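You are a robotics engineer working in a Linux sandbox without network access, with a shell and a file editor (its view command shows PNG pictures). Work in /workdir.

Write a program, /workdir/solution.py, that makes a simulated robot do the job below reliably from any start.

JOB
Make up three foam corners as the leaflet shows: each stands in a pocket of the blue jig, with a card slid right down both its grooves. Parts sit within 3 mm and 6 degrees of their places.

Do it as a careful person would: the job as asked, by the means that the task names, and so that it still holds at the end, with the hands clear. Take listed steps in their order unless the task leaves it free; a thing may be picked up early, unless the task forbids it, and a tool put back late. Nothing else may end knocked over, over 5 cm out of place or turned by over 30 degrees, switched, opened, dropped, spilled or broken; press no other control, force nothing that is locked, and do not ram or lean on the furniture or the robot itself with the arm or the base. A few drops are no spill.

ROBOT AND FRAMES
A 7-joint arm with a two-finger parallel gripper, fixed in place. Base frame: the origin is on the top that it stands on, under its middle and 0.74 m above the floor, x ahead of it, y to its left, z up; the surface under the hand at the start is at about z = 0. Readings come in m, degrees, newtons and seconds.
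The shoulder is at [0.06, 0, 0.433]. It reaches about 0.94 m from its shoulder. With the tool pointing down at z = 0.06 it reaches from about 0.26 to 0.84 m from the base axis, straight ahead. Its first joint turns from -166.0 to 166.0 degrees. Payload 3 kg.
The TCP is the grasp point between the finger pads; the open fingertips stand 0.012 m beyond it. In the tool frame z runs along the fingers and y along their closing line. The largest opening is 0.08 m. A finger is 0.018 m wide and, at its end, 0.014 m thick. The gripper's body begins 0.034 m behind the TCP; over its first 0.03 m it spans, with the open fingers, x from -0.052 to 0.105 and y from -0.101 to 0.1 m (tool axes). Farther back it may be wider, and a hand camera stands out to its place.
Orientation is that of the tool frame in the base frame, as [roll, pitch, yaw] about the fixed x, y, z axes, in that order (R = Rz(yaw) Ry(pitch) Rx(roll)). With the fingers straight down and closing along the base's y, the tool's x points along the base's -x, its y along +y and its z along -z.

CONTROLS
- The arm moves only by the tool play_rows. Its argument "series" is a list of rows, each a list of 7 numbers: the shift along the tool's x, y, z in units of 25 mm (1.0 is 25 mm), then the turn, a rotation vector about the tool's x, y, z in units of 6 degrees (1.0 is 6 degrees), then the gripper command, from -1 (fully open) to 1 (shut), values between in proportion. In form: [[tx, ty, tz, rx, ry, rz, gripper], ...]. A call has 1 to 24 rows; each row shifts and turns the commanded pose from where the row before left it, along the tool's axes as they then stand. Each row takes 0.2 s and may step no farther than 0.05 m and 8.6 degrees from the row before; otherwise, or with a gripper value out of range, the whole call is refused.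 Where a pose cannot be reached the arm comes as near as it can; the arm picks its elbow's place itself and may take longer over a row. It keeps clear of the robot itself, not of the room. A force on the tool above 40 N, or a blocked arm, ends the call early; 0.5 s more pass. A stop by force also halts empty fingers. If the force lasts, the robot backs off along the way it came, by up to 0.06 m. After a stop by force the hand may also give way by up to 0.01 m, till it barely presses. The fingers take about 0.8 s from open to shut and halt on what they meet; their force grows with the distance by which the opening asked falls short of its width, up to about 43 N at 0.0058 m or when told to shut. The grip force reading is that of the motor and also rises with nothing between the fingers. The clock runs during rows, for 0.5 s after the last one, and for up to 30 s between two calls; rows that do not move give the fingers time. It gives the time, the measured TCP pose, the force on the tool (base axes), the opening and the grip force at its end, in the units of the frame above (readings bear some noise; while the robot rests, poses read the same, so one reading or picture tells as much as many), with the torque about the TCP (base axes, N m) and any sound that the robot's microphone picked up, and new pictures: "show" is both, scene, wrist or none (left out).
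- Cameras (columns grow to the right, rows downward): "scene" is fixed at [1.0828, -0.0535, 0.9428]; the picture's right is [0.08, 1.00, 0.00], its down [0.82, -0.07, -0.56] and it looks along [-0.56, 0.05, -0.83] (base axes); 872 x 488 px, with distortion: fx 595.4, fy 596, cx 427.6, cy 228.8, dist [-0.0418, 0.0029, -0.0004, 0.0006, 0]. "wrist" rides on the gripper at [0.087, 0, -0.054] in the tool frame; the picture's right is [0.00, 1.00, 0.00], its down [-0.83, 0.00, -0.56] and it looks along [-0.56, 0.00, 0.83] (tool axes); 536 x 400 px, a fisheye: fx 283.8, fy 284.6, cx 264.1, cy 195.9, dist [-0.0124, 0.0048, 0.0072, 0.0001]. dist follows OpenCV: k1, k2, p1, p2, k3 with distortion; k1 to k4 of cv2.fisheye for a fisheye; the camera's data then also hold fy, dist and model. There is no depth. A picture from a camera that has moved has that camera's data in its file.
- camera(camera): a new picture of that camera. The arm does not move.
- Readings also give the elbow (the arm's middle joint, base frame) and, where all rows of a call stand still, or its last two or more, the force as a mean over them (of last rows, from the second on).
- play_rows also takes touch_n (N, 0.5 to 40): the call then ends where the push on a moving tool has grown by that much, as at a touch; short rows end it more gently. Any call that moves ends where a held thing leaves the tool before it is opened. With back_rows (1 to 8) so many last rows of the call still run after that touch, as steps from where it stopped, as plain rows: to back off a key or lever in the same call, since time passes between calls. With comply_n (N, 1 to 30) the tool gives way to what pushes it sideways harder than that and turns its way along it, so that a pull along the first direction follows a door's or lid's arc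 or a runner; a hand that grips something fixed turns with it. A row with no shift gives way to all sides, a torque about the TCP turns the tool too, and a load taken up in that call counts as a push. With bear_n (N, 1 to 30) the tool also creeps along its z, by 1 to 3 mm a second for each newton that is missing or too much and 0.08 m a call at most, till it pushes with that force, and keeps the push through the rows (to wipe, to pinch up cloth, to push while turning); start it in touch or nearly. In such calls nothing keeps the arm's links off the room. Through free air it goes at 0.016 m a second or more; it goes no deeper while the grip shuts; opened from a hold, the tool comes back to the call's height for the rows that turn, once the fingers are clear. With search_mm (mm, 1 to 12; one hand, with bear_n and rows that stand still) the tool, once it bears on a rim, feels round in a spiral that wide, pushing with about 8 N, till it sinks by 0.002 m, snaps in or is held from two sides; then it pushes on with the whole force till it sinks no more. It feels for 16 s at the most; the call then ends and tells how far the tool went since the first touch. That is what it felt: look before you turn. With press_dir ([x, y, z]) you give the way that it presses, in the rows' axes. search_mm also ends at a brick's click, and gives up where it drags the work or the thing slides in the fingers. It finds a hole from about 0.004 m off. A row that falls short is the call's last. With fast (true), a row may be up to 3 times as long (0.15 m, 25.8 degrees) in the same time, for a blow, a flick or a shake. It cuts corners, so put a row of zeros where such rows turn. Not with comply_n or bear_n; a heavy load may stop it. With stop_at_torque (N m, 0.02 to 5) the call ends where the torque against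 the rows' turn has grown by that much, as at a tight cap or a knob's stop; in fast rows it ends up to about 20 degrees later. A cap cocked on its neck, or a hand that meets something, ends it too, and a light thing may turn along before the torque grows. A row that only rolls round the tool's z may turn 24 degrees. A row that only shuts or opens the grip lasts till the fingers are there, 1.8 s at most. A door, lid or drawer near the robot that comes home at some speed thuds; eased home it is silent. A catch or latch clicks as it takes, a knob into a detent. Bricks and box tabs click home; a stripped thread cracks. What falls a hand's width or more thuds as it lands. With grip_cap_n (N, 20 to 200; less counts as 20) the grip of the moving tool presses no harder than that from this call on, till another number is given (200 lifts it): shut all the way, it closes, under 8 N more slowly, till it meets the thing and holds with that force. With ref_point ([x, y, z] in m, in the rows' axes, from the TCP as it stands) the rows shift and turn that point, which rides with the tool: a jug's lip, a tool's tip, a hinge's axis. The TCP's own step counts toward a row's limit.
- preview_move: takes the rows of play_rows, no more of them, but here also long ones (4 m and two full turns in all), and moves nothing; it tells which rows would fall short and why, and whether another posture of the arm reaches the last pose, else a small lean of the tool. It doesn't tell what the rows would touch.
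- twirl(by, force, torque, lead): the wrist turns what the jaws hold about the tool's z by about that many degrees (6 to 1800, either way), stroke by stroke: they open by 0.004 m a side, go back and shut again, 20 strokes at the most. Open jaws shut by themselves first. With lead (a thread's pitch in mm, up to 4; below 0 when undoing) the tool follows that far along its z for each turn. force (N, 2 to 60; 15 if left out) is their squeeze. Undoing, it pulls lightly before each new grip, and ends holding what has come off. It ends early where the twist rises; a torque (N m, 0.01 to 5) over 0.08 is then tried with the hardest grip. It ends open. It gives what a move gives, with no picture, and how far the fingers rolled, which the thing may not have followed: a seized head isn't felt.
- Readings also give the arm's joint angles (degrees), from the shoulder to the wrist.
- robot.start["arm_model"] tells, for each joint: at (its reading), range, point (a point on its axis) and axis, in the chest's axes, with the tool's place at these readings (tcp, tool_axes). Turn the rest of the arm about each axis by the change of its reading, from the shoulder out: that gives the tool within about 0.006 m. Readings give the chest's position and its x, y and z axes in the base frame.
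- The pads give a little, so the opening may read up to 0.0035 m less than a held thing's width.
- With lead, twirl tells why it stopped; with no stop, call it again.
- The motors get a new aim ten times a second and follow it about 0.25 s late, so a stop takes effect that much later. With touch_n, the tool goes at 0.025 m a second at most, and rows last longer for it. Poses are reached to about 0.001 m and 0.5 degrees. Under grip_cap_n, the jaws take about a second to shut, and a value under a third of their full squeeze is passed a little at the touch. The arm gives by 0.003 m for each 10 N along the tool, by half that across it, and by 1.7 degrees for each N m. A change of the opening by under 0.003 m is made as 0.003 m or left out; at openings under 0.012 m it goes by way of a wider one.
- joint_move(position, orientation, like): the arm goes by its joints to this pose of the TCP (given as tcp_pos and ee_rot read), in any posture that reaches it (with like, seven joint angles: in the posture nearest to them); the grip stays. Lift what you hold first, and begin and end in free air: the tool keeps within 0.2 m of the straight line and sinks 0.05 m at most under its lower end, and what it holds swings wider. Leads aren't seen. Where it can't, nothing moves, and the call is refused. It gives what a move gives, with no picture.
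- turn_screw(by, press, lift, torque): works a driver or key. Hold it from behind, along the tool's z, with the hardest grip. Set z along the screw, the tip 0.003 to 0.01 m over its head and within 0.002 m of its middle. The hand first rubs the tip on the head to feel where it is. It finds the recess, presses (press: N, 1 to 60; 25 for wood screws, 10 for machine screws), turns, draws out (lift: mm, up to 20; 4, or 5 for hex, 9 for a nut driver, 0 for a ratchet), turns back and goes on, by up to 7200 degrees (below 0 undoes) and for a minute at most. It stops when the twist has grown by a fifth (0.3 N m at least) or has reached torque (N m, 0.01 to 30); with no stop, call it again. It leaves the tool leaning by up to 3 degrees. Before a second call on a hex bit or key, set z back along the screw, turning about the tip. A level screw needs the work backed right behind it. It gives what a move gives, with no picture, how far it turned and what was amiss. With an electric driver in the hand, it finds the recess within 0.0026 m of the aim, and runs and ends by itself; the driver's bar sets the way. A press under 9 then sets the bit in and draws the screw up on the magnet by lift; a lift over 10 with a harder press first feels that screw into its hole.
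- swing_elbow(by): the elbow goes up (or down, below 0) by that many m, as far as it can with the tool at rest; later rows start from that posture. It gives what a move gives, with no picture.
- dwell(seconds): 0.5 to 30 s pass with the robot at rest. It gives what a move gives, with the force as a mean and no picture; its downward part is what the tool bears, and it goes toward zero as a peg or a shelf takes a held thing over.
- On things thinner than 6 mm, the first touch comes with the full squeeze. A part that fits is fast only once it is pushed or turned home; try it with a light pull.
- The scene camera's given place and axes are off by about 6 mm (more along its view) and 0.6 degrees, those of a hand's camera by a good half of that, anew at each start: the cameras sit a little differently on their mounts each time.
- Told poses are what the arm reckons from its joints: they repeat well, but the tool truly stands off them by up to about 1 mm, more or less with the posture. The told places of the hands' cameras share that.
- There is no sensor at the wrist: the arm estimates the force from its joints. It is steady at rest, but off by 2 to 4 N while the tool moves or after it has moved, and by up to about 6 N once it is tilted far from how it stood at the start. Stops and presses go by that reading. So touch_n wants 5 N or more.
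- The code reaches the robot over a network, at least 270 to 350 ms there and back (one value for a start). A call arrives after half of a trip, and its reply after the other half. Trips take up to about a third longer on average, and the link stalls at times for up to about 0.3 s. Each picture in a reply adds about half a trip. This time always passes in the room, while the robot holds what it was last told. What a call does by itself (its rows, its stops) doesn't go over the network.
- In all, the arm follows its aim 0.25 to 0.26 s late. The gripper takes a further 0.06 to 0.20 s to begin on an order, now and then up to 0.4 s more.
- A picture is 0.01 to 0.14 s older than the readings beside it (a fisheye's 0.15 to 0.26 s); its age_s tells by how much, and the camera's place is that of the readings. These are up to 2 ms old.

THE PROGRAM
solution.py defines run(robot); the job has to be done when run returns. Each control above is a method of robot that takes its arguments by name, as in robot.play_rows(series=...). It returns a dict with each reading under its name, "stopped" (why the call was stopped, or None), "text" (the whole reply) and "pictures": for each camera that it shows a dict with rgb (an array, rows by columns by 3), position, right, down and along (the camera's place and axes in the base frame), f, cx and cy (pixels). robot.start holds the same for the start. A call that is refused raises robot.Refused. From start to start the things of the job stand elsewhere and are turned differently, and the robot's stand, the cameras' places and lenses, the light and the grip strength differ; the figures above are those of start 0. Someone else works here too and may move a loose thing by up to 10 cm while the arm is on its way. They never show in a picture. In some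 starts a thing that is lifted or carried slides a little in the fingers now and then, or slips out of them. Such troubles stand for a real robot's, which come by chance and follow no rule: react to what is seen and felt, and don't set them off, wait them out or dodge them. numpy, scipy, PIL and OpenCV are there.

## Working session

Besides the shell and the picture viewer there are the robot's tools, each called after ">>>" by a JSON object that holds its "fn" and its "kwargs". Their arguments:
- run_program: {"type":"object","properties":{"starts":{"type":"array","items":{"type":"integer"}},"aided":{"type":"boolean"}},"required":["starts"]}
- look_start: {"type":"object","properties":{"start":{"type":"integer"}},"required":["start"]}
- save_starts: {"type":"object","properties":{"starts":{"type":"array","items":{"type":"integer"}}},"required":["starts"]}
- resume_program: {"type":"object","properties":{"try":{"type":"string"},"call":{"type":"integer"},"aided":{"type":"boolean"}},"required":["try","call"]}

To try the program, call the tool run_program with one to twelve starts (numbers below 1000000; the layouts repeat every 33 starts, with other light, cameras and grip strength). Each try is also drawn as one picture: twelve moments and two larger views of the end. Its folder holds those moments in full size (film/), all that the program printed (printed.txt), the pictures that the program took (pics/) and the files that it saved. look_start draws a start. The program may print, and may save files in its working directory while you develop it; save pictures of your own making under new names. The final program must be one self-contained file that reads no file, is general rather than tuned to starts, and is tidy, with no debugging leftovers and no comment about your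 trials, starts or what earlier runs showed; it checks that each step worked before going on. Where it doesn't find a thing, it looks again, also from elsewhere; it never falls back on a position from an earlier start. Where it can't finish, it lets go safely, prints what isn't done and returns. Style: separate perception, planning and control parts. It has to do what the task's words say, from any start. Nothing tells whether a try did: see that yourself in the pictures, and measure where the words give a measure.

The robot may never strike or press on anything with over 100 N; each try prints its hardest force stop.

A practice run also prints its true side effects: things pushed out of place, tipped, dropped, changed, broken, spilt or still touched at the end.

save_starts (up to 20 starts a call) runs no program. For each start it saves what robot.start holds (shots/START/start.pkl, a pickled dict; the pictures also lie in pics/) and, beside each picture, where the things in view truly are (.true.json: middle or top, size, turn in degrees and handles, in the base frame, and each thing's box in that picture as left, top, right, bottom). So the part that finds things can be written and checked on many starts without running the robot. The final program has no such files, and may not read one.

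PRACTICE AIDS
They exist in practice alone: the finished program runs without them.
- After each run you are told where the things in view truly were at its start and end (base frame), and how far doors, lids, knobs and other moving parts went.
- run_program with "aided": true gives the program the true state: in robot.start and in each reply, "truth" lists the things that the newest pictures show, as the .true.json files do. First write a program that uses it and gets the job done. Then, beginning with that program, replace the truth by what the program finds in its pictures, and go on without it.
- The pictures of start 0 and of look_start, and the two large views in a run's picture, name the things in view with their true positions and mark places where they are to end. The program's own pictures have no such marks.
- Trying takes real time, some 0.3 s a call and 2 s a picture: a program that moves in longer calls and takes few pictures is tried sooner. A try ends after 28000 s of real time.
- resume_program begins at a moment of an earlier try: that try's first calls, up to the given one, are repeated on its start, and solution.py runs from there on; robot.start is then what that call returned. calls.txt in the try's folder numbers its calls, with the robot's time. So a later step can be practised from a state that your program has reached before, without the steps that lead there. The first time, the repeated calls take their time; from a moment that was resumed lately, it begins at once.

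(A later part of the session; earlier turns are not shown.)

```bash
cd /workdir; cat src/d_stray.py
```

```text
# ---- Taking up a stray card ----------------------------------------------------------

SCOOP_OPENING, SCOOP_ANGLES = 28 * MM, (30, 35, 40, 45)
HALF_TURN = level_pose(0, 0, 0, 180)
END_FOR_END = turn_about(CARD.middle, [0, 1, 0], 180)
FACE_UP = make_pose((0, -CARD_HEIGHT / 2, MM), turn([1, 0, 0], -90))
ON_SIDE = make_pose(CARD_WIDTH / 2 * UP, turn([0, 1, 0], 90)) @ make_pose(-CARD.middle)
END_HOLDS = [(np.eye(4), card_in_hand(CARD_GRIP_DEPTHS[0], slant)) for slant in (0, 22, 45, 55)]
SIDE_HOLDS = [(ON_SIDE, card_in_hand(CARD_GRIP_DEPTHS[0]) @ level_pose(aside * MM, 0, CARD_HEIGHT - CARD_WIDTH))
              for aside in (0, 12, -12, 24, -24)]


def stands_at(card, place):
    """Whether a card stands at a place, whichever way round or up."""
    offset = transform(inverse(place), transform(card, CARD.middle)) - CARD.middle
    return np.all(np.abs(offset) < np.array([5, 2, 4]) * MM) and min(np.abs(np.diag(card.T @ place)[1:3])) > 0.99


def scoop_way(reach, lying, height, held, edge, things, stretch):
    """Ways of the tool to raise a lying card about the x of a frame, by its edge so far along z, and pinch it there."""
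    steep = lying[2, 1] < 0.5
    slope = 90 if steep else np.degrees(np.arctan2(lying[2, 2], lying[2, 1]))
    if slope < -10 or (held[2, 2] > -0.99 and not steep):
        return
    rises = sorted({min(90 - slope, angle) for angle in SCOOP_ANGLES})
    for lead, rise in itertools.product((MM, 11 * MM)[:2 - steep], rises):
        raised = lying @ make_pose(axes=turn([1, 0, 0], -rise))
        stages = [(angle, -1.5 * MM) for angle in np.arange(0, rise - 12, 6)]
        shifts = [transform(lying, turn([1, 0, 0], -angle) @ UP * (height + room))
                  - transform(raised, [0, -SCOOP_OPENING / 2, height - lead * (1 - angle / rise)])
                  for angle, room in [(0, 5 * MM)] * bool(stages) + stages]
        for tool in sorted((raised @ flip @ inverse(held) for flip in (np.eye(4), HALF_TURN)),
                           key=lambda pose: -reach.roll_spare(pose)):
            way = [shifted(tool, shift) for shift in shifts] + [tool]
            way.insert(0, backed_off(way[0], 0.03))
            if (lean_of(tool) < 70 and reach.allows(way, stretch, 10 + stretch / 2 / MM)
                    and hand_has_room(way[2::3] + way[:2] + way[-1:], SCOOP_OPENING, things, edge)):
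                yield way


def scoops(reach, card, holds, edge, things, stretch=0.01):
    """Ways to take a stray card by a free edge, which one pad raises till it lies along the fingers.

    A hold is the card's pose in a frame under its lower edge, and that frame in the tool's.
    Each result is the tool's poses from the approach to the pinch, and the card in the tool's frame.
    """
    for stance, held in holds:
        frames = [pose @ inverse(stance) for pose in (card, card @ END_FOR_END)]
        for frame in sorted(frames, key=lambda frame: -frame[2, 2]):
            lying, height = frame if frame[2, 1] > 0 else frame @ HALF_TURN, 2 * transform(stance, CARD.middle)[2]
            for way in scoop_way(reach, lying, height, held, edge, things, stretch):
                yield way, held @ stance


def plan_slot(reach, stand, slots, held, edge, things):
    """The first of some slots that a held card can be stood in, and the card's pose in the stand's frame; or None.

    A card that is held by its side is stood on its other side, where it can then be taken by an end.
    """
    upright = abs(held[2, 2]) > 0.3
    for slot in slots:
        places = [SLOTS[slot] @ flip @ (np.eye(4) if upright else ON_SIDE) for flip in (np.eye(4), HALF_TURN)]
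        for place in sorted(places, key=lambda place: -reach.roll_spare(stand @ place @ inverse(held))):
            tool = stand @ place @ inverse(held)
            if (reach.allows([tool]) and hand_has_room([tool], 10 * MM, things, edge, 0.0)
                    and (upright or any(scoops(reach, stand @ place, END_HOLDS, edge, things, 0.02)))):
                return slot, place
    return None


# ---- Pushing a stray card to where it can be taken up --------------------------------

SKIM = 3 * MM  # fingertips planned so high over a surface are let down till they touch it
SHOVE_HEIGHTS = np.array([3, 9, 17, 27, 33, 46, 60]) * MM
JUTTING = 15 * MM  # a card whose middle lies nearer than this to the table's edge juts over it
PUSH_STEP, PUSH_RADII, MOST_PLACES = 5 * MM, (0.262, 0.755), 1200
ROOMY = 45 * MM  # with this much room round a card the hand can push it almost any way
CARD_SWAY = 26 * MM  # a push this far off its middle turns a card as much as it slides it
CARD_RIM = np.linspace(CARD_OUTLINE, np.roll(CARD_OUTLINE, -1, axis=0), 8).reshape(-1, 3)
CARD_RIM_NORMALS = np.tile([-UP, [1, 0, 0], UP, [-1, 0, 0]], (8, 1))
LYING_CARD = transform(FACE_UP, CARD_RIM[np.arange(len(CARD_RIM)) % 8 < 4]) * [0.88, 0.92, 1]


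class Relief:
    """Charts of the table: how high the things stand over each spot, and how far from them it lies."""

    CELL = 2 * MM

    def __init__(self, things):
        self.tops = np.zeros(self._cells(WORKSPACE[1])[::-1] + 1, np.float32)
        parts = [transform(pose, [[*xy, z] for xy in outline for z in levels])
                 for solid, pose in things + ROBOT_BODY for outline, *levels in solid.prisms]
        for corners in sorted(parts, key=lambda corners: corners[:, 2].max()):
            cv2.fillConvexPoly(self.tops, cv2.convexHull(self._cells(corners)), corners[:, 2].max())
        self.wide_tops = cv2.dilate(self.tops, cv2.getStructuringElement(cv2.MORPH_ELLIPSE, (5, 5)))
        self.rooms = cv2.distanceTransform(np.uint8(self.tops == 0), cv2.DIST_L2, 5) * self.CELL

    def _cells(self, points):
        return np.int32((np.clip(points[..., :2], *WORKSPACE) - WORKSPACE[0]) / self.CELL + 0.5)

    def under(self, points, chart=None):
        cells = self._cells(points)
        return (self.tops if chart is None else chart)[cells[..., 1], cells[..., 0]]

    def routes(self, goals, centre, radius):
        """A chart of how far a card has to go, round the things and round a circle, to the nearest of some places."""
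        free = np.uint8(self.rooms > CARD_WIDTH / 2 - 2 * self.CELL)
        cv2.circle(free, self._cells(centre).tolist(), int(radius / self.CELL), 0, -1)
        reached, lengths = np.zeros_like(free), np.full(free.shape, np.inf)
        for goal in goals:
            reached[tuple(self._cells(goal[:3, 3])[::-1])] = 1
        for length in np.arange(0, 0.8, 5 * self.CELL):
            lengths[(reached > 0) & np.isinf(lengths)] = length
            reached = cv2.dilate(reached, cv2.getStructuringElement(cv2.MORPH_ELLIPSE, (11, 11))) & free
        return lengths


def finger_way(reach, way, opening, edge, things):
    """Poses of the tool, turned either way round, along which the hand has room; None if it has none."""
    for flip in sorted((np.eye(4), HALF_TURN), key=lambda flip: -reach.roll_spare(way[0] @ flip)):
        poses = [pose @ flip for pose in way]
        if (min(map(reach.wrist_radius, poses)) > PUSH_RADII[0] and reach.allows(poses)
                and hand_has_room(poses, opening, things, edge)):
            return poses
    return None


def grounded(way, edge):
    """A way that skims a surface, begun so low that the fingertips touch it; beyond the table, begun at its level."""
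    return [shifted(way[0], (-2 * SKIM if edge.margin(way[0]) > 0 else MM / 2 - SKIM) * UP), *way[1:]]


def rim_facing(card, way):
    """Points on those of a card's edges that face a level direction; on all, if the card stands steeply across it."""
    return transform(card, CARD_RIM[(CARD_RIM_NORMALS @ card[:3, :3].T @ way > 0.15) | (abs(card[:3, 1] @ way) > 0.6)])


def snags(card, way, relief):
    """How far a card can slide till it comes over a thing, and till it runs into one."""
    leading, lengths = rim_facing(card, way), np.arange(-3, 250, 3) * MM
    tops = relief.under(leading + lengths[:, None, None] * way)
    rises = np.diff(tops, axis=0, prepend=tops[:1]) > MM
    return [lengths[met.any(axis=1)].min(initial=np.inf) for met in (rises, rises & (tops > leading[:, 2] + 1.5 * MM))]


def shoves(reach, card, edge, things, relief):
    """Ways of the shut fingers that slide a card clear of the things, or a little way where it may snag on one."""
    points, middle = transform(card, CARD.edge_points), transform(card, CARD.middle)
    lines = [np.cross(card[:3, 1], UP) if abs(card[2, 1]) < 0.98 else card[:3, 0]]
    lines += [pose[:3, 0] for solid, pose in things if solid in (JIG, STAND)]
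    options = []
    for line, quarter in itertools.product(lines, range(0, 360, 90)):
        frame = level_pose(*middle[:2], 0, np.degrees(np.arctan2(line[1], line[0])) + quarter)
        way = frame[:3, 0]
        needed = next((length for length in np.arange(0.03, 0.25, 0.01)
                       if gap_from(points * [1, 1, 0] + length * way + MM * UP, things) > 8 * MM), None)
        snag, block = snags(card, way, relief)
        if needed is None or block < 0.03:
            continue
        goal = shifted(frame, needed * way)
        if edge.margin(goal) < 0.03 or reach.radius(goal) < min(reach.radius(frame), INNER_RADIUS):
            continue
        cost, length = needed + 0.1 * (snag < needed) + 0.25 * (block < needed), min(needed, snag + 0.03, block - 0.01)
        along, across, up = transform(inverse(frame), rim_facing(card, -way)).T
        for height, aside in itertools.product(SHOVE_HEIGHTS, np.arange(-32, 33, 4) * MM):
            met = (np.abs(across - aside) < 8 * MM) & (up < height + 0.025)
            if met.any():
                start = frame @ level_pose(along[met].min() - 0.022, aside, height + FINGERTIP)
                skims = height < 0.02 and abs(height - SKIM - relief.under(start[:3, 3])) < MM
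                overlap = up[met].max() - height + (SKIM if skims else -5 * MM)
                if overlap > -MM:
                    options.append((cost + 3 * abs(aside) + height + 0.15 * (overlap < MM / 2), start, length, skims))
    options.sort(key=lambda option: option[0])
    for (_, start, length, skims), yaw in itertools.product(options, (90, 0, 30, 60, 120, 150)):
        way = [start @ make_pose((x, 0, 0), turn(UP, yaw) @ HAND_DOWN) for x in np.arange(0, length + 0.015, 0.01)]
        if (hand_has_room([way[0], shifted(way[0], 0.02 * UP)], 0, [(CARD, card)], edge)
                and (way := finger_way(reach, way, 0, edge, things))):
            yield grounded(way, edge) if skims else way, 0.0


def pushed_places(tips, half_length, half_width):
    """Where a card comes to, step by step, as the slippery corners of the fingertips push its edge at -x.

    It ends where they come near an end of that edge.
    """
    place = np.eye(4)
    for corners in tips:
        for _ in range(8):
            local = transform(inverse(place), corners)
            ahead, aside, _ = local[local[:, 0].argmax()]
            give = max(ahead + half_length, 0) / (1 + (aside / CARD_SWAY) ** 2)
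            place = place @ level_pose(give, 0, 0, -np.degrees(give * aside / CARD_SWAY ** 2))
        if ahead > -half_length - MM and abs(aside) > half_width:
            return
        yield place


def make_push(side, opening, skew, aside, bend, lean, steps):
    """A push on one side of a lying card: the tool's poses and the card's places, in the frame of the card's footing.

    The fingers stand askew to the edge, meet it a part of its half off its middle, and turn by the bend at each step.
    The hand leans forward, over the card.
    """
    half_length, half_width = np.roll([CARD_WIDTH / 2, CARD_HEIGHT / 2], side // 90)
    tips = np.array([[x, y * (opening / 2 + 10 * MM), 0] for x in (-9 * MM, 9 * MM) for y in (-1, 1)])
    tips = transform(level_pose(0, 0, 0, skew), tips + 4 * MM * np.sign(tips) * [0, not opening, 0])
    lead = tips[tips[:, 0] > tips[:, 0].max() - MM].mean(axis=0)
    start = make_pose([-half_length - 8 * MM, aside * half_width, 0] - lead)
    step = level_pose(0, 0, 0, bend / 2) @ level_pose(PUSH_STEP, 0, 0, bend / 2)
    poses = [level_pose(PUSH_STEP * min(count, 2), 0, 0) @ np.linalg.matrix_power(step, max(count - 2, 0)) @ start
             for count in range(steps)]
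    places = list(pushed_places([transform(pose, tips) for pose in poses], half_length, half_width - 4 * MM))
    frame, hand = level_pose(0, 0, 0, side), make_pose((FINGERTIP + SKIM) * UP, turn(UP, skew) @ HAND_DOWN)
    leaning = turn_about(lead + SKIM * UP, [0, 1, 0], lean) @ hand
    return frame @ poses[:len(places)] @ leaning, frame @ places @ inverse(frame), opening


class Pushes:
    """All the pushes on a lying card, by both fingertips, straight on or round a bend, or by the shut fingers.

    Their steps stand one after another in the arrays, those of each push from one of the starts on.
    """

    def __init__(self):
        kinds = [(CARD_OPENING, 0, 0, bend, lean, 36) for lean in (0, 15) for bend in (0, 1.5, -1.5, 3, -3)]
        kinds += [(0.0, 90, 0, 0, 0, 36)] + [(0.0, skew, aside, 0, lean, 12) for lean in (0, 15)
                                             for aside in (0, 0.45, -0.45) for skew in range(0, 180, 15 + lean)]
        tools, places, self.openings = zip(*(make_push(side, *kind) for kind in kinds for side in range(0, 360, 90)))
        counts = np.array([len(poses) for poses in tools])
        self.starts, self.tools, self.places = np.cumsum(counts) - counts, np.vstack(tools), np.vstack(places)
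        self.ends = self.starts + counts
        hands = np.repeat([self._hand(opening) for opening in self.openings], counts, axis=0)
        self.hands = np.einsum("nij,nkj->nki", self.tools[:, :3, :3], hands) + self.tools[:, None, :3, 3]
        self.cards = np.array([transform(place, LYING_CARD) for place in self.places])

    @staticmethod
    def _hand(opening):
        """Points round the fingertips and the palm, and last four on its fittings for each way round of the hand."""
        tips = itertools.product((-11 * MM, 11 * MM), np.linspace(-1, 1, 3) * (opening / 2 + 16 * MM), [14 * MM])
        palm = itertools.product((-0.034, 0.034), np.linspace(-0.105, 0.105, 11), [-0.03])
        fittings = [(side * x, y, z) for side in (1, -1) for x, z in ((0.118, -0.04), (-0.054, -0.048))
                    for y in (-0.022, 0.022)]
        return [*tips, *palm, [0, 0.105, -0.03], [0, -0.105, -0.03], *fittings]

    def free(self, reach, place, edge, relief, tops):
        """The pushes from a place that are free of trouble for card and hand: the tool's poses, opening, card's end."""
        hands, cards, tools = transform(place, self.hands), transform(place, self.cards), place @ self.tools
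        ends, clear = place @ self.places, relief.under(hands, tops) < hands[..., 2]
        radii = reach.wrist_radius(tools)
        free = clear[:, :-8].all(axis=1) & (radii > PUSH_RADII[0]) & (radii < PUSH_RADII[1])
        free &= np.all(relief.under(cards) < cards[..., 2], axis=1)
        free &= edge.inside(ends) > min(JUTTING - PUSH_STEP, edge.inside(place) - MM)
        towards_stop = tools[:, :3, 0] @ turn(UP, reach.roll_range.mean()) @ reach.outward(place)
        stops = self.starts
        for fittings, sign in ((slice(-8, -4), 1), (slice(-4, None), -1)):
            possible = free & clear[:, fittings].all(axis=1) & (sign * towards_stop < 0.8)
            blocked = np.r_[np.flatnonzero(~possible), len(free)]
            stops = np.maximum(stops, np.minimum(blocked[np.searchsorted(blocked, self.starts)], self.ends))
        return [(tools[start:last + 1], opening, ends[last])
                for start, stop, opening in zip(self.starts, stops, self.openings)
                for last in range(stop - 1, start + (2 if edge.inside(place) < 0.03 else 4), -3)]


def guided_pushes(place, jig, edge, relief):
    """Pushes of the shut fingers, off a card's middle for want of room, that slide it along a side of the jig."""
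    for quarter in range(0, 360, 90):
        frame, half_width = levelled(jig) @ level_pose(0, 0, 0, quarter), JIG.size[1 - quarter // 90 % 2] / 2
        card = inverse(frame) @ place
        along, across, _ = transform(card @ FACE_UP, CARD_RIM).T
        if abs(card[1, 3]) < half_width or np.abs(across).min() > half_width + 0.025:
            continue
        squared = level_pose(*card[:3, 3], 90 * round(yaw_of(card) / 90))
        for lane in card[1, 3] + np.sign(card[1, 3]) * np.array([0, 7, 14, 21]) * MM:
            first = along[np.abs(across - lane) < 0.015].min(initial=card[0, 3]) - 0.022
            hand, way = make_pose((first, lane, FINGERTIP + SKIM), turn(UP, 90) @ HAND_DOWN), []
            for length in np.arange(0, 0.4, PUSH_STEP):
                way.append(frame @ shifted(hand, [length, 0, 0]))
                end = frame @ shifted(squared, [max(length - 0.008, 0), 0, 0])
                if relief.under(transform(end, LYING_CARD)).any() or edge.inside(end) < JUTTING - PUSH_STEP:
                    break
                if length > 0.03 and (len(way) % 3 == 0 or edge.inside(end) < JUTTING):
                    yield np.array(way), 0.0, end


def juts_well(reach, place, edge, things):
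    """Whether a card that juts over the table's edge at a place, or a little less, could well be scooped up."""
    card = shifted(place, -3 * MM * edge.pose[:3, 1]) @ FACE_UP
    return (abs(place[:3, 1] @ edge.pose[:3, 1]) > 0.75
            and edge.span[0] + 0.04 < edge.along(place) < edge.span[1] - 0.04
            and any(scoops(reach, card, END_HOLDS, edge, things, 0.022)))


def is_new(way, futile):
    """Whether a way leads in another direction than those of some others."""
    directions = [unit((poses[-1] - poses[0])[:2, 3]) for poses in (way, *futile)]
    return all(directions[0] @ other < 0.9 for other in directions[1:])


def push_costs(reach, pushes, edge, relief):
    """A push costs 1; more by shut or leaning fingers, and where it leaves the card close to a thing or the robot."""
    ends = np.array([end for _, _, end in pushes])
    kinds = np.array([1 + 0.3 * (not opening) + 0.3 * (way[0, 2, 2] > -0.99) for way, opening, _ in pushes])
    rims = np.einsum("nij,kj->nki", ends[:, :3, :3], LYING_CARD) + ends[:, None, :3, 3]
    rooms = np.minimum(relief.under(rims, relief.rooms).min(axis=1),
                       np.linalg.norm(ends[:, :2, 3] - reach.shoulder[:2], axis=1) - CARD_RADIUS + 0.015)
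    return kinds + 2 * np.maximum(1 - rooms / ROOMY, 0) * (edge.inside(ends) > JUTTING)


def plan_push(reach, card, futile, edge, things, relief, most):
    """The first of a cheap series of pushes by which a lying card comes to jut well; None if all cost over the most."""
    known, order, start = Pushes(), itertools.count(), footing(card)
    goals = (edge.pose @ level_pose(along, -0.01, 0, yaw) for along in np.arange(*edge.span, 0.03) for yaw in (-35, 35))
    routes = relief.routes([goal for goal in goals if juts_well(reach, goal, edge, things)], reach.shoulder,
                           min(reach.radius(start), CARD_RADIUS) - 0.02)
    queue, seen = [(0, next(order), 0, start, [])], set()
    while queue and len(seen) < MOST_PLACES:
        _, _, cost, place, series = heapq.heappop(queue)
        juts = edge.inside(place) < JUTTING
        key = (juts, *(place[:2, 3] // 0.015), yaw_of(place) % 180 // 12) if series else None
        if key in seen or (series and not juts and edge.margin(place) < 0.025):
            continue
        if len(series) == 1:
            way, opening = series[0]
            if not (way := is_new(way, futile) and finger_way(reach, [*way[:-1:2], way[-1]], opening, edge, things)):
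                continue
            series = [(grounded(way, edge), opening)]
        if series and juts and juts_well(reach, place, edge, things):
            return series[0]
        seen.add(key)
        pushes = known.free(reach, place, edge, relief, relief.wide_tops if series else relief.tops)
        if not series:
            pushes += guided_pushes(place, next(pose for solid, pose in things if solid is JIG), edge, relief)
        for (way, opening, end), more in zip(pushes, push_costs(reach, pushes, edge, relief) if pushes else []):
            total, left = cost + more, relief.under(end[:3, 3], routes)
            if total + left / 0.17 < most:
                heapq.heappush(queue, (total + left / 0.06, next(order), total, end, series + [(way, opening)]))
    return None


def plan_nudge(reach, card, futile, edge, things, most):
    """The fingers' next way and opening for a stray card, unlike some futile ways; None if there is none."""
    relief = Relief(things)
    if abs(card[2, 1]) > 0.97 and not relief.under(transform(footing(card), LYING_CARD)).any():
        return plan_push(reach, card, futile, edge, things, relief, most)
    return next((shove for shove in shoves(reach, card, edge, things, relief) if is_new(shove[0], futile)), None)


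# ---- Righting a corner that lies like a roof, with its apex up -----------------------

HINGE = np.array([14.75, -14.75, 0]) * MM  # the middle of the floor's edge that it tips over
HOOK = np.array([-9, 9, 92]) * MM  # where the fingers lift it
SADDLE_OPENING = 66 * MM


def lies_like_a_roof(foam):
    return foam[2, :3] @ APEX > 0.9


def plan_tipping(reach, foam, edge, things, margin=0.0):
    """Poses of the shut fingers that slip under the ridge of a corner lying like a roof, and tip it onto its floor."""
    def tipped(angle):
        return foam @ turn_about(HINGE, np.cross(UP, APEX), angle)

    if edge.inside(tipped(90)) < 0.03 + margin or gap([(FOAM, tipped(80))], tall(things)) <= margin:
        return None
    for lean in (45, 35):
        tool = foam @ make_pose(HOOK, turn(np.cross(APEX, UP), lean) @ np.c_[-UP, np.cross(APEX, UP), -APEX])
        tool = tool @ make_pose((-11 * MM, 0, -3 * MM))
        way = [backed_off(tool, 0.035)] + [shifted(tool, transform(tipped(angle), HOOK) - transform(foam, HOOK))
                                           for angle in range(0, 64, 9)]
        if (reach.allows(way, LEAST_SPARE + margin, 15 + 2 * margin / MM)
                and gap(whole_hand(way[0], 0), things) > margin and hand_has_room(way, 0, things, edge)):
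            return way
    return None


def plan_saddle(reach, foam, edge, things):
    """Poses of fingers astride a corner's ridge that turn it, push it sideways and turn it so that it can be tipped."""
    ridge, along = transform(foam, APEX_FOOT + 45 * MM * UP), unit(foam[:3, 2] * [1, 1, 0])
    starts = [make_pose(ridge - (SADDLE_OPENING / 2 - FINGERTIP - MM) * UP, np.c_[way, np.cross(way, UP), -UP])
              for way in (along, -along)]
    twists, lengths = range(-120, 121, 30), (0, 0.04, -0.04, 0.08, -0.08, 0.13, -0.13)
    progress = np.clip(np.linspace(0, 3, 10)[:, None] - [0, 1, 2], 0, 1)
    for first, length, second in sorted(itertools.product(twists, lengths, twists),
                                        key=lambda move: np.abs(move) @ [1, 2 / MM, 1])[1:]:
        shift = length * turn(UP, first) @ np.cross(UP, along)
        changes = [shifted(turn_about(ridge, UP, a * first + c * second), b * shift) for a, b, c in progress]
        if (plan_tipping(reach, changes[-1] @ foam, edge, things, 10 * MM)
                and all(gap([(FOAM, change @ foam)], things) > -4 * MM for change in changes)):
            for start in starts:
                way = [change @ start for change in changes]
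                headings = [reach.split(pose)[1] for pose in way]
                if (reach.allows(way) and np.abs(np.diff(headings)).max() < 90
                        and hand_has_room(way, SADDLE_OPENING, tall(things), edge)):
                    return way[::3]
    return None
```

```bash
cd /workdir; cat src/g_job.py
```

```text
# ======================================================================================
# The job
# ======================================================================================

SETBACKS, STEPS, STRAY_MOVES = 6, 30, 14  # how many of each are borne before the robot goes on to something else
EASY_PUSHES = 6  # the most that a series of pushes may cost while the stand is in the way
OVER_NEIGHBOURS, OVER_FENCES = 112 * MM, 24 * MM  # heights of a held corner over its place
LOW_CARRY, HIGH_CARRY = 58 * MM, 148 * MM  # heights over the table of a corner carried round or over the others
CARD_HOVER, CARD_LIFT, CARD_RELEASE = 0.115, 0.178, 0.129  # heights of the tool
FIRM_CARD, ONE_CARD = 1.05 * MM, 2.5 * MM  # between these openings the pads have one card well in hand
LEAST_OPENING = {FOAM: 10 * MM, CARD: 0.05 * MM, STAND: 6 * MM}


class Job:
    """The steps of the job. Each checks its outcome and raises Trouble where that isn't right."""

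    def __init__(self, robot):
        self.reach, self.world = Reach(robot.start), World()
        self.arm = Arm(robot, self.reach, self.world.obstacles)
        self.eyes = Eyes(self.arm, robot.start)
        self.scout = Scout(self.arm, self.reach, self.eyes, self.world)
        self.held = self.in_hand = self.as_pinched = None

    def insist(self, step, *arguments):
        """Repeat a step till it has nothing left to do, backing off after setbacks; gives whether it got so far.

        A picture or a plan with nothing in it to fit counts as a setback too.
        """
        setbacks = 0
        for _ in range(STEPS):
            try:
                if not step(*arguments):
                    return True
            except (Trouble, ValueError) as trouble:
                print(f"Setback: {trouble}.")
                self.withdraw()
                setbacks += 1
                if setbacks == SETBACKS or isinstance(trouble, DeadEnd):
                    break
        return False

    def withdraw(self):
        """Note what the fingers have lost, and rise to a safe height."""
        if not self.holds():
            if self.held in (FOAM, CARD):
                self.world.lose(self.held, self.arm.tool @ self.in_hand)
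            self.held = None
        try:
            if self.arm.aim[2, 3] < TRAVEL_HEIGHT:
                self.arm.move(shifted(self.arm.aim, 0.04 * UP), stride=10 * MM)
            self.arm.travel(self.reach.kept_out(at_height(self.arm.aim, max(self.arm.aim[2, 3], CARRY_HEIGHT))))
        except Trouble:
            self.arm.straighten()

    # ---- Holding

    def holds(self):
        return self.held is not None and self.arm.opening > LEAST_OPENING[self.held]

    def take(self, solid, in_hand):
        """Pinch a thing, which then lies at that pose in the tool's frame."""
        self.arm.pinch(CARD_SQUEEZE if solid is CARD else FOAM_SQUEEZE)
        self.held, self.in_hand, self.as_pinched = solid, in_hand, in_hand

    def look_with_load(self):
        """A view from the hand, and the held thing as it shows there."""
        view = self.eyes.wrist()
        if not self.holds():
            raise Trouble("the fingers hold nothing")
        if self.held is FOAM:
            pose = fit_held_corner(view, view.tool @ self.in_hand)
        else:
            pose = fit_held_card(view, view.tool @ self.as_pinched)
        if pose is not None:
            self.in_hand = inverse(view.tool) @ pose
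        return view, [(self.held, view.tool @ self.in_hand)]

    def tool_for(self, pose, height=0.0):
        """The pose of the tool that puts the held thing at a height above a pose."""
        return shifted(pose, height * UP) @ inverse(self.in_hand)

    def release(self):
        self.arm.open({FOAM: FOAM_OPENING, CARD: 10 * MM, STAND: RAIL_OPENING}[self.held])
        self.held = None
        self.arm.move(backed_off(self.arm.aim, 0.045), stride=20 * MM)

    def empty_hand(self):
        """Put a held part where it can be taken anew."""
        if self.held is FOAM:
            self.rest_corner()
        elif self.held is CARD:
            self.return_card()

    def let_go(self):
        """Lower a held part onto the roomiest of the places that corners were taken from, and open the fingers."""
        if self.held is None:
            return
        place = max(self.world.vacated, key=lambda pose: gap([(FOAM, pose)], self.world.things()), default=self.arm.aim)
        self.arm.travel(self.reach.within(make_pose([*place[:2, 3], CARRY_HEIGHT], self.arm.aim[:3, :3])))
        self.arm.feel(shifted(self.arm.aim, -lowest(self.held, self.arm.aim @ self.in_hand) * UP))
        self.release()

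    # ---- Pushing

    def back_up(self, start):
        """Lift the fingers off what they have pushed; gives how far they have come over the table."""
        self.arm.move(self.reach.within(shifted(self.arm.aim, 0.02 * UP)), stride=10 * MM)
        return (self.arm.aim - start)[:3, 3] * [1, 1, 0]

    def nudge(self, way, opening):
        """Let the fingers down to a way's start, or onto what they touch just above it, and push along the way."""
        hover = at_height(way[0], CARD_HOVER)
        self.arm.open(opening)
        self.arm.travel(shifted(hover, max(0.29 - self.reach.wrist_radius(hover), 0) * self.reach.outward(hover)))
        if self.arm.feel(shifted(way[0], 3 * SKIM * UP)) < SKIM and self.arm.feel(way[0], 1.5 * MM) < 2 * SKIM:
            self.arm.slide(way[1:])
        return self.back_up(way[0])

    # ---- Corners

    def grip_corner(self, foam, grasp):
        """Pinch a corner's wall; gives where the corner stood."""
        self.arm.open(FOAM_OPENING)
        self.arm.travel(backed_off(foam @ grasp.tool, 0.05))
        seen = self.scout.confirm(self.eyes.wrist(), FOAM, foam, doubts(4, 2, 2, 3))
        if seen is None:
            self.world.lose(FOAM, foam)
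            raise Trouble("the corner isn't where it was")
        self.arm.move(backed_off(seen @ grasp.tool, 0.035))
        if self.arm.feel(seen @ grasp.tool) > 3 * MM:
            raise Trouble("the fingers didn't get down to the corner")
        self.take(FOAM, grasp.held)
        return seen

    def choose_grasp(self, foam, seat):
        """A grasp of a corner's top or, if it isn't level, of a wall's end; None if none fits."""
        if tilt_of(foam) < TUMBLED and (grasp := plan_grasp(self.reach, foam, seat, self.world.things(foam))):
            return grasp
        return self.first_fitting(END_GRASPS, foam) if tilt_of(foam) > LEVEL else None

    def first_fitting(self, grasps, foam):
        return next((grasp for grasp in grasps if grasp_fits(self.reach, grasp, foam, self.world.things(foam))
                     and self.arm.reaches(foam @ grasp.tool)), None)

    def lift_corner(self, foam, grasp):
        """Grip a corner and lift it to the height for carrying; further where it has slid in the fingers."""
        self.world.vacated.append(self.grip_corner(foam, grasp))
        self.world.forget(foam)
        rise = max(LOW_CARRY - lowest(FOAM, self.arm.aim @ self.in_hand), 0.02)
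        while rise > 4 * MM:
            self.arm.move(self.reach.within(shifted(self.arm.aim, rise * UP)), stride=10 * MM)
            self.look_with_load()
            rise = LOW_CARRY - lowest(FOAM, self.arm.aim @ self.in_hand)

    def tug_corner(self, foam, nip):
        """Draw a corner that stands too far off nearer, by the tip of a wall."""
        self.grip_corner(foam, nip)
        start, nearer = self.arm.aim, plan_tug(self.reach, foam, nip, self.world.things(foam))
        self.world.lose(FOAM, foam)
        self.arm.move(shifted(start, 0.012 * UP), shifted(start, nearer + 0.012 * UP), stride=6 * MM)
        self.arm.feel(shifted(start, nearer + 4 * MM * UP), 2 * MM)
        self.release()

    def tip_corner(self, way):
        """Slip the shut fingers under the ridge of a corner that lies like a roof, and tip it onto its floor."""
        self.arm.open(0.0)
        self.arm.travel(way[0])
        if self.arm.feel(way[1]) > 3 * MM:
            raise Trouble("the fingers met something on the way under the corner")
        self.arm.move(*way[2:], stride=6 * MM)
        self.arm.move(backed_off(self.arm.aim, 0.05), stride=20 * MM)

    def steer_corner(self, foam, way):
        """Turn and push a corner that lies like a roof, with the fingers astride its ridge."""
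        self.arm.open(SADDLE_OPENING)
        self.arm.travel(shifted(way[0], 0.015 * UP))
        for pose in way:
            if self.arm.feel(pose) > 5 * MM:
                break
        self.arm.open(FULL_OPENING)
        self.world.lose(FOAM, foam, self.back_up(way[0]))

    def pick_corner(self, seat):
        """Lift the first loose corner that can be gripped, or bring one to where or how it can be."""
        for foam in self.scout.find_corners():
            roof, surroundings = lies_like_a_roof(foam), (self.world.edge, self.world.things(foam))
            if grasp := self.choose_grasp(foam, seat):
                self.lift_corner(foam, grasp)
            elif tilt_of(foam) < TUMBLED and (nip := self.first_fitting(NIPS, foam)):
                self.tug_corner(foam, nip)
            elif roof and (way := plan_tipping(self.reach, foam, *surroundings)) and self.arm.reaches(way[1]):
                self.tip_corner(way)
            elif roof and (way := plan_saddle(self.reach, foam, *surroundings)):
                self.steer_corner(foam, way)
            else:
                continue
            return
        raise DeadEnd("no loose corner can be gripped")

    def carry_corner(self, place):
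        """Take the held corner to above a place, low over the table as far as there is a way; gives how high above."""
        world, arm = self.world, self.arm
        height = LOW_CARRY - lowest(FOAM, place)
        goal, tumbled = self.tool_for(place, height), max(tilt_of(arm.aim @ self.in_hand), tilt_of(place)) > TUMBLED
        if world.astray(FOAM) == 1 + len(world.lying(FOAM)) and arm.aim[2, 3] < TRAVEL_HEIGHT and not tumbled:
            route = plan_low_route(self.reach, arm.aim, goal, self.in_hand, world.things())
            arm.move(*route, stride=25 * MM)
            if route[-1] is goal:
                arm.raise_elbow()
                return height
            self.look_with_load()
        hang = arm.aim[2, 3] - lowest(FOAM, arm.aim @ self.in_hand)
        arm.travel(self.tool_for(place, OVER_NEIGHBOURS), max(hang + HIGH_CARRY, SWING_HEIGHT * tumbled))
        return OVER_NEIGHBOURS

    def rest_corner(self):
        """Put the held corner down on a free place."""
        world = self.world
        places = resting_places(self.reach, self.arm.aim @ self.in_hand, self.in_hand,
                                [world.jig, *world.vacated], world.edge, world.things())
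        place = next((place for place in itertools.islice(places, 40) if self.arm.reaches(self.tool_for(place))), None)
        if place is None:
            raise Trouble("there is no free place to put the corner on")
        for height in (self.carry_corner(place), 0.02):
            self.arm.move(self.tool_for(place, height))
            self.look_with_load()
        self.arm.feel(self.tool_for(place, -7 * MM), 2 * MM)
        world.note(FOAM, self.arm.tool @ self.in_hand)
        self.release()

    def seat_corner(self, pocket):
        """Bring the held corner down into a pocket, looking at both on the way, and let it go there."""
        world = self.world

        def line_up(height, doubt):
            self.arm.move(self.tool_for(world.seat(pocket), height))
            view, load = self.look_with_load()
            if not can_seat(self.reach, self.tool_for(world.seat(pocket)), world.things()):
                raise Trouble("the corner has swung in the fingers")
            jig = self.scout.confirm(view, JIG, world.jig, doubts(doubt, 1, 0.2, 1), load, POSSIBLE)
            world.jig = world.jig if jig is None else jig
            return jig is not None

        if not any(line_up(height, 3) for height in (self.carry_corner(world.seat(pocket)), OVER_NEIGHBOURS)):
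            self.rest_corner()
            self.scout.find_jig()
            raise Trouble("the jig wasn't where it had been")
        line_up(OVER_FENCES, 1)
        self.arm.move(self.tool_for(world.seat(pocket), OVER_FENCES - 2 * MM))
        self.arm.feel(self.tool_for(world.seat(pocket), -0.5 * MM))
        foam = self.look_with_load()[1][0][1]
        if (foam - world.seat(pocket))[2, 3] > 4 * MM:
            raise Trouble("the corner doesn't go down into its pocket")
        world.seated[pocket] = foam
        self.release()

    def fetch_corner(self, pocket):
        """Do the next thing that brings a corner to an empty pocket."""
        seat = self.world.seat(pocket)
        if self.held is not FOAM:
            self.empty_hand()
            self.pick_corner(seat)
        elif can_seat(self.reach, self.tool_for(seat), self.world.things()):
            self.seat_corner(pocket)
        else:
            self.rest_corner()

    def centre_corner(self, pocket):
        """Slide a corner to the middle of its pocket by one of its walls, whose card the pinch takes along."""
        world = self.world
        foam, seat = world.seated[pocket], world.seat(pocket)
        grasp = plan_grasp(self.reach, foam, seat, [thing for thing in world.things(foam) if thing[0] is not CARD])
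        if grasp is None or grasp.skew:
            raise Trouble("the corner can't be gripped in its pocket")
        self.grip_corner(foam, grasp)
        inward = -GROOVES[grasp.wall][:3, 1] * MM * ((pocket, grasp.wall) in world.faced)
        self.arm.feel(self.tool_for(seat @ make_pose(inward)))
        world.seated[pocket] = seat
        self.release()

    # ---- The stand

    def confirm_stand(self, view, load=()):
        """Check the stand's place in a view; where it isn't there, find it anew."""
        stand = self.scout.confirm(view, STAND, self.world.stand, doubts(3, 0.5, 0.1, 2), load, 0.63)
        if stand is None:
            self.scout.find_stand([self.world.stand])
            raise Trouble("the card stand wasn't where it had been")
        self.world.stand = stand

    def slide_stand(self, goal):
        """Move the stand to a pose by what the fingers hold of it."""
        held = inverse(self.arm.tool) @ self.world.stand
        try:
            self.arm.move(goal @ inverse(self.world.stand) @ self.arm.aim, stride=8 * MM)
        finally:
            self.world.stand = levelled(self.arm.tool @ held)

    def move_stand(self, goals):
        """Slide the empty stand by a slot's rails to the first goal with room for the hand; gives whether any had."""
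        world = self.world
        for goal in goals:
            tool = plan_rail_grasp(self.reach, world.stand, goal, world.apart_from_stand(), world.strays)
            if tool is not None:
                break
        else:
            return False
        self.arm.open(RAIL_OPENING)
        self.arm.travel(backed_off(tool, 0.03))
        if self.arm.feel(tool) > 3 * MM:
            raise Trouble("the fingers met something on the way to the card stand")
        self.take(STAND, np.eye(4))
        try:
            if not self.holds():
                raise Trouble("the fingers missed the card stand's rails")
            self.slide_stand(goal)
        finally:
            self.release()
        return True

    def make_room(self, card):
        """Slide the empty stand aside, with a stray card on it or away from one; gives whether it did."""
        world, before = self.world, self.world.stand
        if world.stocked or apart(before, world.stand_home)[0] > 0.2 or apart(before, footing(card))[0] > 0.3:
            return False
        if not self.move_stand(roomier_places(self.reach, before, world.jig, world.edge, world.apart_from_stand())):
            return False
        world.lose(CARD, card, (world.stand - before)[:3, 3] / 2)
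        return True

    def put_stand_back(self):
        """Slide the empty stand back to its place; gives whether it was out of place."""
        world = self.world
        if world.stocked:
            return False
        self.confirm_stand(self.scout.look_at(world.stand, height=TRAVEL_HEIGHT))
        distance, angle = apart(levelled(world.stand), world.stand_home)
        if distance < 0.012 and angle < 8:
            return False
        way_back = step_between(levelled(world.stand), plan_stand_return(self.reach, world.stand, world.stand_home))
        if not self.move_stand(world.stand @ step_pose(part * way_back) for part in (1, 0.75, 0.5)):
            raise Trouble("the hand has no room to slide the card stand back")
        return True

    # ---- Cards

    def pinch_card(self, in_hand):
        self.take(CARD, in_hand)
        if self.arm.opening > ONE_CARD:
            self.release()
            raise Trouble("the fingers closed on more than one card")

    def pick_card(self):
        """Take the next card from the stand, first drawing the stand out by it if the one after needs room."""
        world = self.world
        if not world.stocked:
            raise DeadEnd("no card is left in the stand")
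        slots = plan_card_order(self.reach, world.stand, world.stocked, world.jig, world.strays)
        corners = [thing for thing in world.things() if thing[0] is FOAM]
        self.arm.open(CARD_OPENING)
        tool = plan_card_grasp(self.reach, world.stand @ SLOTS[slots[0]], corners)[0]
        self.arm.travel(self.reach.kept_out(at_height(tool, TRAVEL_HEIGHT)))
        self.confirm_stand(self.eyes.wrist())
        tool, in_hand = plan_card_grasp(self.reach, world.stand @ SLOTS[slots[0]], corners)
        self.arm.move(backed_off(tool, 0.035))
        if self.arm.feel(tool) > 3 * MM:
            raise Trouble("the fingers met something on the way to the card")
        self.pinch_card(in_hand)
        if not self.holds():
            world.stocked.remove(slots[0])
            raise Trouble("the fingers found no card in the slot")
        shift = plan_stand_shift(self.reach, world.stand, slots[:2], world.edge, world.apart_from_stand(),
                                 world.lying(CARD))
        if shift.any():
            self.slide_stand(shifted(world.stand, shift))
        self.draw_card(slots[0])

    def check_card(self):
        """The pads close further on a card that has slid towards their tips."""
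        if self.arm.opening < FIRM_CARD:
            raise Trouble("the card has slid in the fingers")

    def draw_card(self, slot):
        """Lift the pinched card out of its slot; one that slides in the fingers at once is set back into it."""
        world, pinched_at = self.world, self.arm.aim
        world.stocked.remove(slot)
        self.arm.move(shifted(pinched_at, 0.025 * UP), stride=10 * MM)
        if self.holds() and self.arm.opening < FIRM_CARD and self.arm.feel(pinched_at) < RAIL_HEIGHT + 2 * MM:
            world.stocked.add(slot)
            self.release()
            raise Trouble("the card has slid in the fingers")
        self.check_card()
        room = np.clip(world.edge.inside(self.arm.aim) - 0.1, 0, 0.025)
        clear = shifted(self.arm.aim, room * away_from_robot(self.reach, world.stand))
        self.arm.move(clear, at_height(clear, CARD_LIFT if world.stocked else CARD_HOVER), stride=25 * MM)
        self.check_card()

    def scoop_card(self, card, way, in_hand):
        """Raise a stray card's free end with one pad, pinch it by its faces and lift it."""
        self.arm.open(SCOOP_OPENING)
        self.arm.travel(way[0])
        if self.arm.feel(way[1]) > 3 * MM:
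            raise Trouble("the fingers met something on the way to the stray card")
        self.arm.move(*way[2:], stride=6 * MM)
        self.pinch_card(in_hand)
        if not self.holds():
            self.release()
            raise Trouble("the fingers missed the stray card")
        self.world.forget(card)
        self.arm.move(backed_off(self.arm.aim, 0.025), stride=10 * MM)
        self.arm.move(self.reach.within(self.reach.kept_out(at_height(self.arm.aim, CARD_LIFT))), stride=25 * MM)

    def free_slot(self, in_hand, *but):
        """An empty slot for a card that is held so, and the card's pose in the stand's frame; None if there is none."""
        world = self.world
        slots = plan_card_order(self.reach, world.stand, world.empty_slots(), world.jig, world.strays)
        slots.sort(key=world.awkward.count)
        return plan_slot(self.reach, world.stand, slots, in_hand, world.edge, world.things(*but))

    def try_scoop(self, card):
        """Scoop a stray card up and stand it in a slot, if there is a way to; gives whether there was."""
        world = self.world
        for way, in_hand in scoops(self.reach, card, END_HOLDS + SIDE_HOLDS, world.edge, world.things(card)):
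            if self.free_slot(in_hand, card) and self.arm.reaches(way[1]):
                self.scoop_card(card, way, in_hand)
                self.return_card()
                return True
        return False

    def try_nudge(self, card, futile, most=np.inf):
        """Push a stray card on, in no direction that has proved futile; gives whether there was a way to."""
        world = self.world
        if nudge := plan_nudge(self.reach, card, futile, world.edge, world.things(card), most):
            futile.append(nudge[0])
            world.lose(CARD, card, self.nudge(*nudge))
        return nudge is not None

    def retrieve_card(self, place):
        """Bring a card that has gone astray near a place back to the stand; gives whether that worked.

        One that is hard to push anywhere is left till the stand is empty and can be slid aside.
        """
        world, futile, before, stock = self.world, [], np.eye(4), len(self.world.stocked)
        for _ in range(STRAY_MOVES):
            if (card := self.scout.find_astray(CARD, place)) is None:
                return False
            if CARD.distance(transform(inverse(world.stand @ before) @ card, CARD_OUTLINE)).max() > 8 * MM:
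                futile, before = [], inverse(world.stand) @ card
            if slots := [slot for slot in world.empty_slots() if stands_at(card, world.stand @ SLOTS[slot])]:
                world.stocked.add(slots[0])
                world.forget(card)
            elif not (self.try_scoop(card) or self.try_nudge(card, futile, EASY_PUSHES) or self.make_room(card)
                      or (not world.stocked and self.try_nudge(card, futile))):
                return False
            if len(world.stocked) > stock:
                return True
            place = world.lost_at[CARD][-1]
        return False

    def restock(self):
        """Retrieve a card from where one was lost; once the stand is empty, look for it everywhere else too."""
        world = self.world
        for place in world.places_to_search(CARD)[:1 if world.stocked else None]:
            if self.retrieve_card(place):
                return

    def return_card(self):
        """Stand the held card in an empty slot. A touch on the slot's rail first tells how far the card juts out."""
        world = self.world
        if not (free := self.free_slot(self.as_pinched)):
            raise DeadEnd("the card can't be stood in any slot")
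        slot, place = free

        def tool_for(height, aside=0.0):
            return self.tool_for(world.stand @ place @ make_pose((0, aside, 0)), height)

        self.in_hand = self.as_pinched
        self.arm.travel(tool_for(0.11), CARRY_HEIGHT)
        self.confirm_stand(self.eyes.wrist(), [(CARD, self.arm.tool @ self.in_hand)])
        self.arm.move(tool_for(RAIL_HEIGHT + 0.022, 5 * MM))
        self.arm.feel(tool_for(RAIL_HEIGHT - 0.015, 5 * MM), 2 * MM)
        jut = (self.arm.tool - tool_for(RAIL_HEIGHT, 5 * MM))[2, 3]
        self.in_hand = self.as_pinched = self.as_pinched @ make_pose(-jut * place[2, :3])
        self.arm.move(tool_for(RAIL_HEIGHT + 5 * MM, 5 * MM))
        for aside in (0, 0.7, -0.7, 1.4, -1.4, 2.1, -2.1):
            self.arm.move(tool_for(RAIL_HEIGHT + 5 * MM, aside * MM))
            if self.arm.feel(tool_for(2 * MM, aside * MM), 2 * MM) < 8 * MM:
                break
        else:
            world.awkward.append(slot)
            raise Trouble("the card doesn't go into its slot")
        if tilt_of(place) < LEVEL:
            world.stocked.add(slot)
        else:
            world.awkward.append(slot)
            world.lose(CARD, world.stand @ place)
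        self.release()

    def face_wall(self, pocket, groove):
        """Fetch a card and slide it down a groove, lined up by eye; where it catches, try a little to either side."""
        world = self.world
        if world.astray(CARD):
            self.restock()
        self.pick_card()
        way = max((GROOVES[groove], GROOVES[groove] @ HALF_TURN),
                  key=lambda pose: self.reach.roll_spare(self.tool_for(world.seated[pocket] @ pose)))

        def tool_for(height, off_wall=0.0, along=0.0):
            offset = make_pose(GROOVES[groove][:3, :3] @ [along, -off_wall, 0])
            return self.tool_for(world.seated[pocket] @ offset @ way, height)

        def line_up(height):
            self.arm.move(tool_for(height, 2 * MM))
            view, load = self.look_with_load()
            self.check_card()
            foam = self.scout.confirm(view, FOAM, world.seated[pocket], doubts(3, 1, 0.4, 2), load)
            if foam is None:
                raise Trouble("the corner wasn't where it had been")
            world.seated[pocket] = foam

        self.arm.travel(tool_for(0.108, 2 * MM), CARRY_HEIGHT)
        line_up(0.108)
        for along in (0, 2 * MM, -2 * MM):
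            line_up(0.089)
            self.arm.move(tool_for(0.086, 2 * MM, along))
            if self.arm.feel(tool_for(0.077, 2 * MM, along), 2 * MM) < 3 * MM:
                self.arm.move(tool_for(0.077, 0, along))
                if (self.arm.feel(tool_for(0.065, 0, along), 1.5 * MM) < 3 * MM
                        and self.arm.feel(at_height(tool_for(0.0, 0, along), CARD_RELEASE), 5 * MM) < 3 * MM):
                    world.faced.add((pocket, groove))
                    self.release()
                    return
            self.arm.move(tool_for(0.086, 0, along), stride=10 * MM)
        raise Trouble("the card doesn't go into its groove")

    def press_card(self, pocket, groove, proud):
        """Push a card that stands proud right down with the shut fingertips."""
        card = self.world.seated[pocket] @ GROOVES[groove]
        tool = plan_card_grasp(self.reach, card, [])[0]
        top = card[2, 3] + CARD_HEIGHT + FINGERTIP
        self.arm.open(0.0)
        self.arm.travel(at_height(tool, top + proud + 0.01))
        if self.arm.feel(at_height(tool, top), 2 * MM, 15) > 2 * HEIGHT_TOLERANCE:
            self.world.faced.remove((pocket, groove))
            self.world.lose(CARD, card)
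            raise Trouble("the card is stuck in its groove")
        self.arm.move(backed_off(self.arm.aim, 0.03))

    # ---- The whole

    def advance(self, pocket):
        """Do the next thing that a pocket needs; gives whether it needed anything."""
        world = self.world
        if pocket not in world.seated:
            self.fetch_corner(pocket)
            return True
        self.empty_hand()
        offset, prouds = self.scout.inspect(pocket)
        highest = max(prouds, key=prouds.get, default=None)
        empty = [groove for groove in range(len(GROOVES)) if groove not in prouds]
        if np.linalg.norm(offset[:2]) > PLACE_TOLERANCE or abs(offset[5]) > TURN_TOLERANCE:
            self.centre_corner(pocket)
        elif prouds and prouds[highest] > HEIGHT_TOLERANCE:
            self.press_card(pocket, highest, prouds[highest])
        elif empty:
            self.face_wall(pocket, empty[0])
        else:
            return False
        return True

    def work(self):
        """Make up the corners one after another and tidy up, then go over it all again; gives what isn't done."""
        if not self.insist(self.scout.survey):
            return ["the jig and the card stand weren't both found, so no corner is made up"]
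        for _ in range(2):
            undone = [f"the corner in pocket {pocket + 1} isn't made up"
                      for pocket in range(len(POCKETS)) if not self.insist(self.advance, pocket)]
            if not (self.insist(self.empty_hand) or self.insist(self.let_go)):
                undone.append("the hand still holds a part")
            elif not self.insist(self.put_stand_back):
                undone.append("the card stand isn't back in its place")
        return undone


def run(robot):
    job = Job(robot)
    undone = job.work()
    job.withdraw()
    print("Not done: " + "; ".join(undone) + "." if undone else "Done: three corners are made up.")
```

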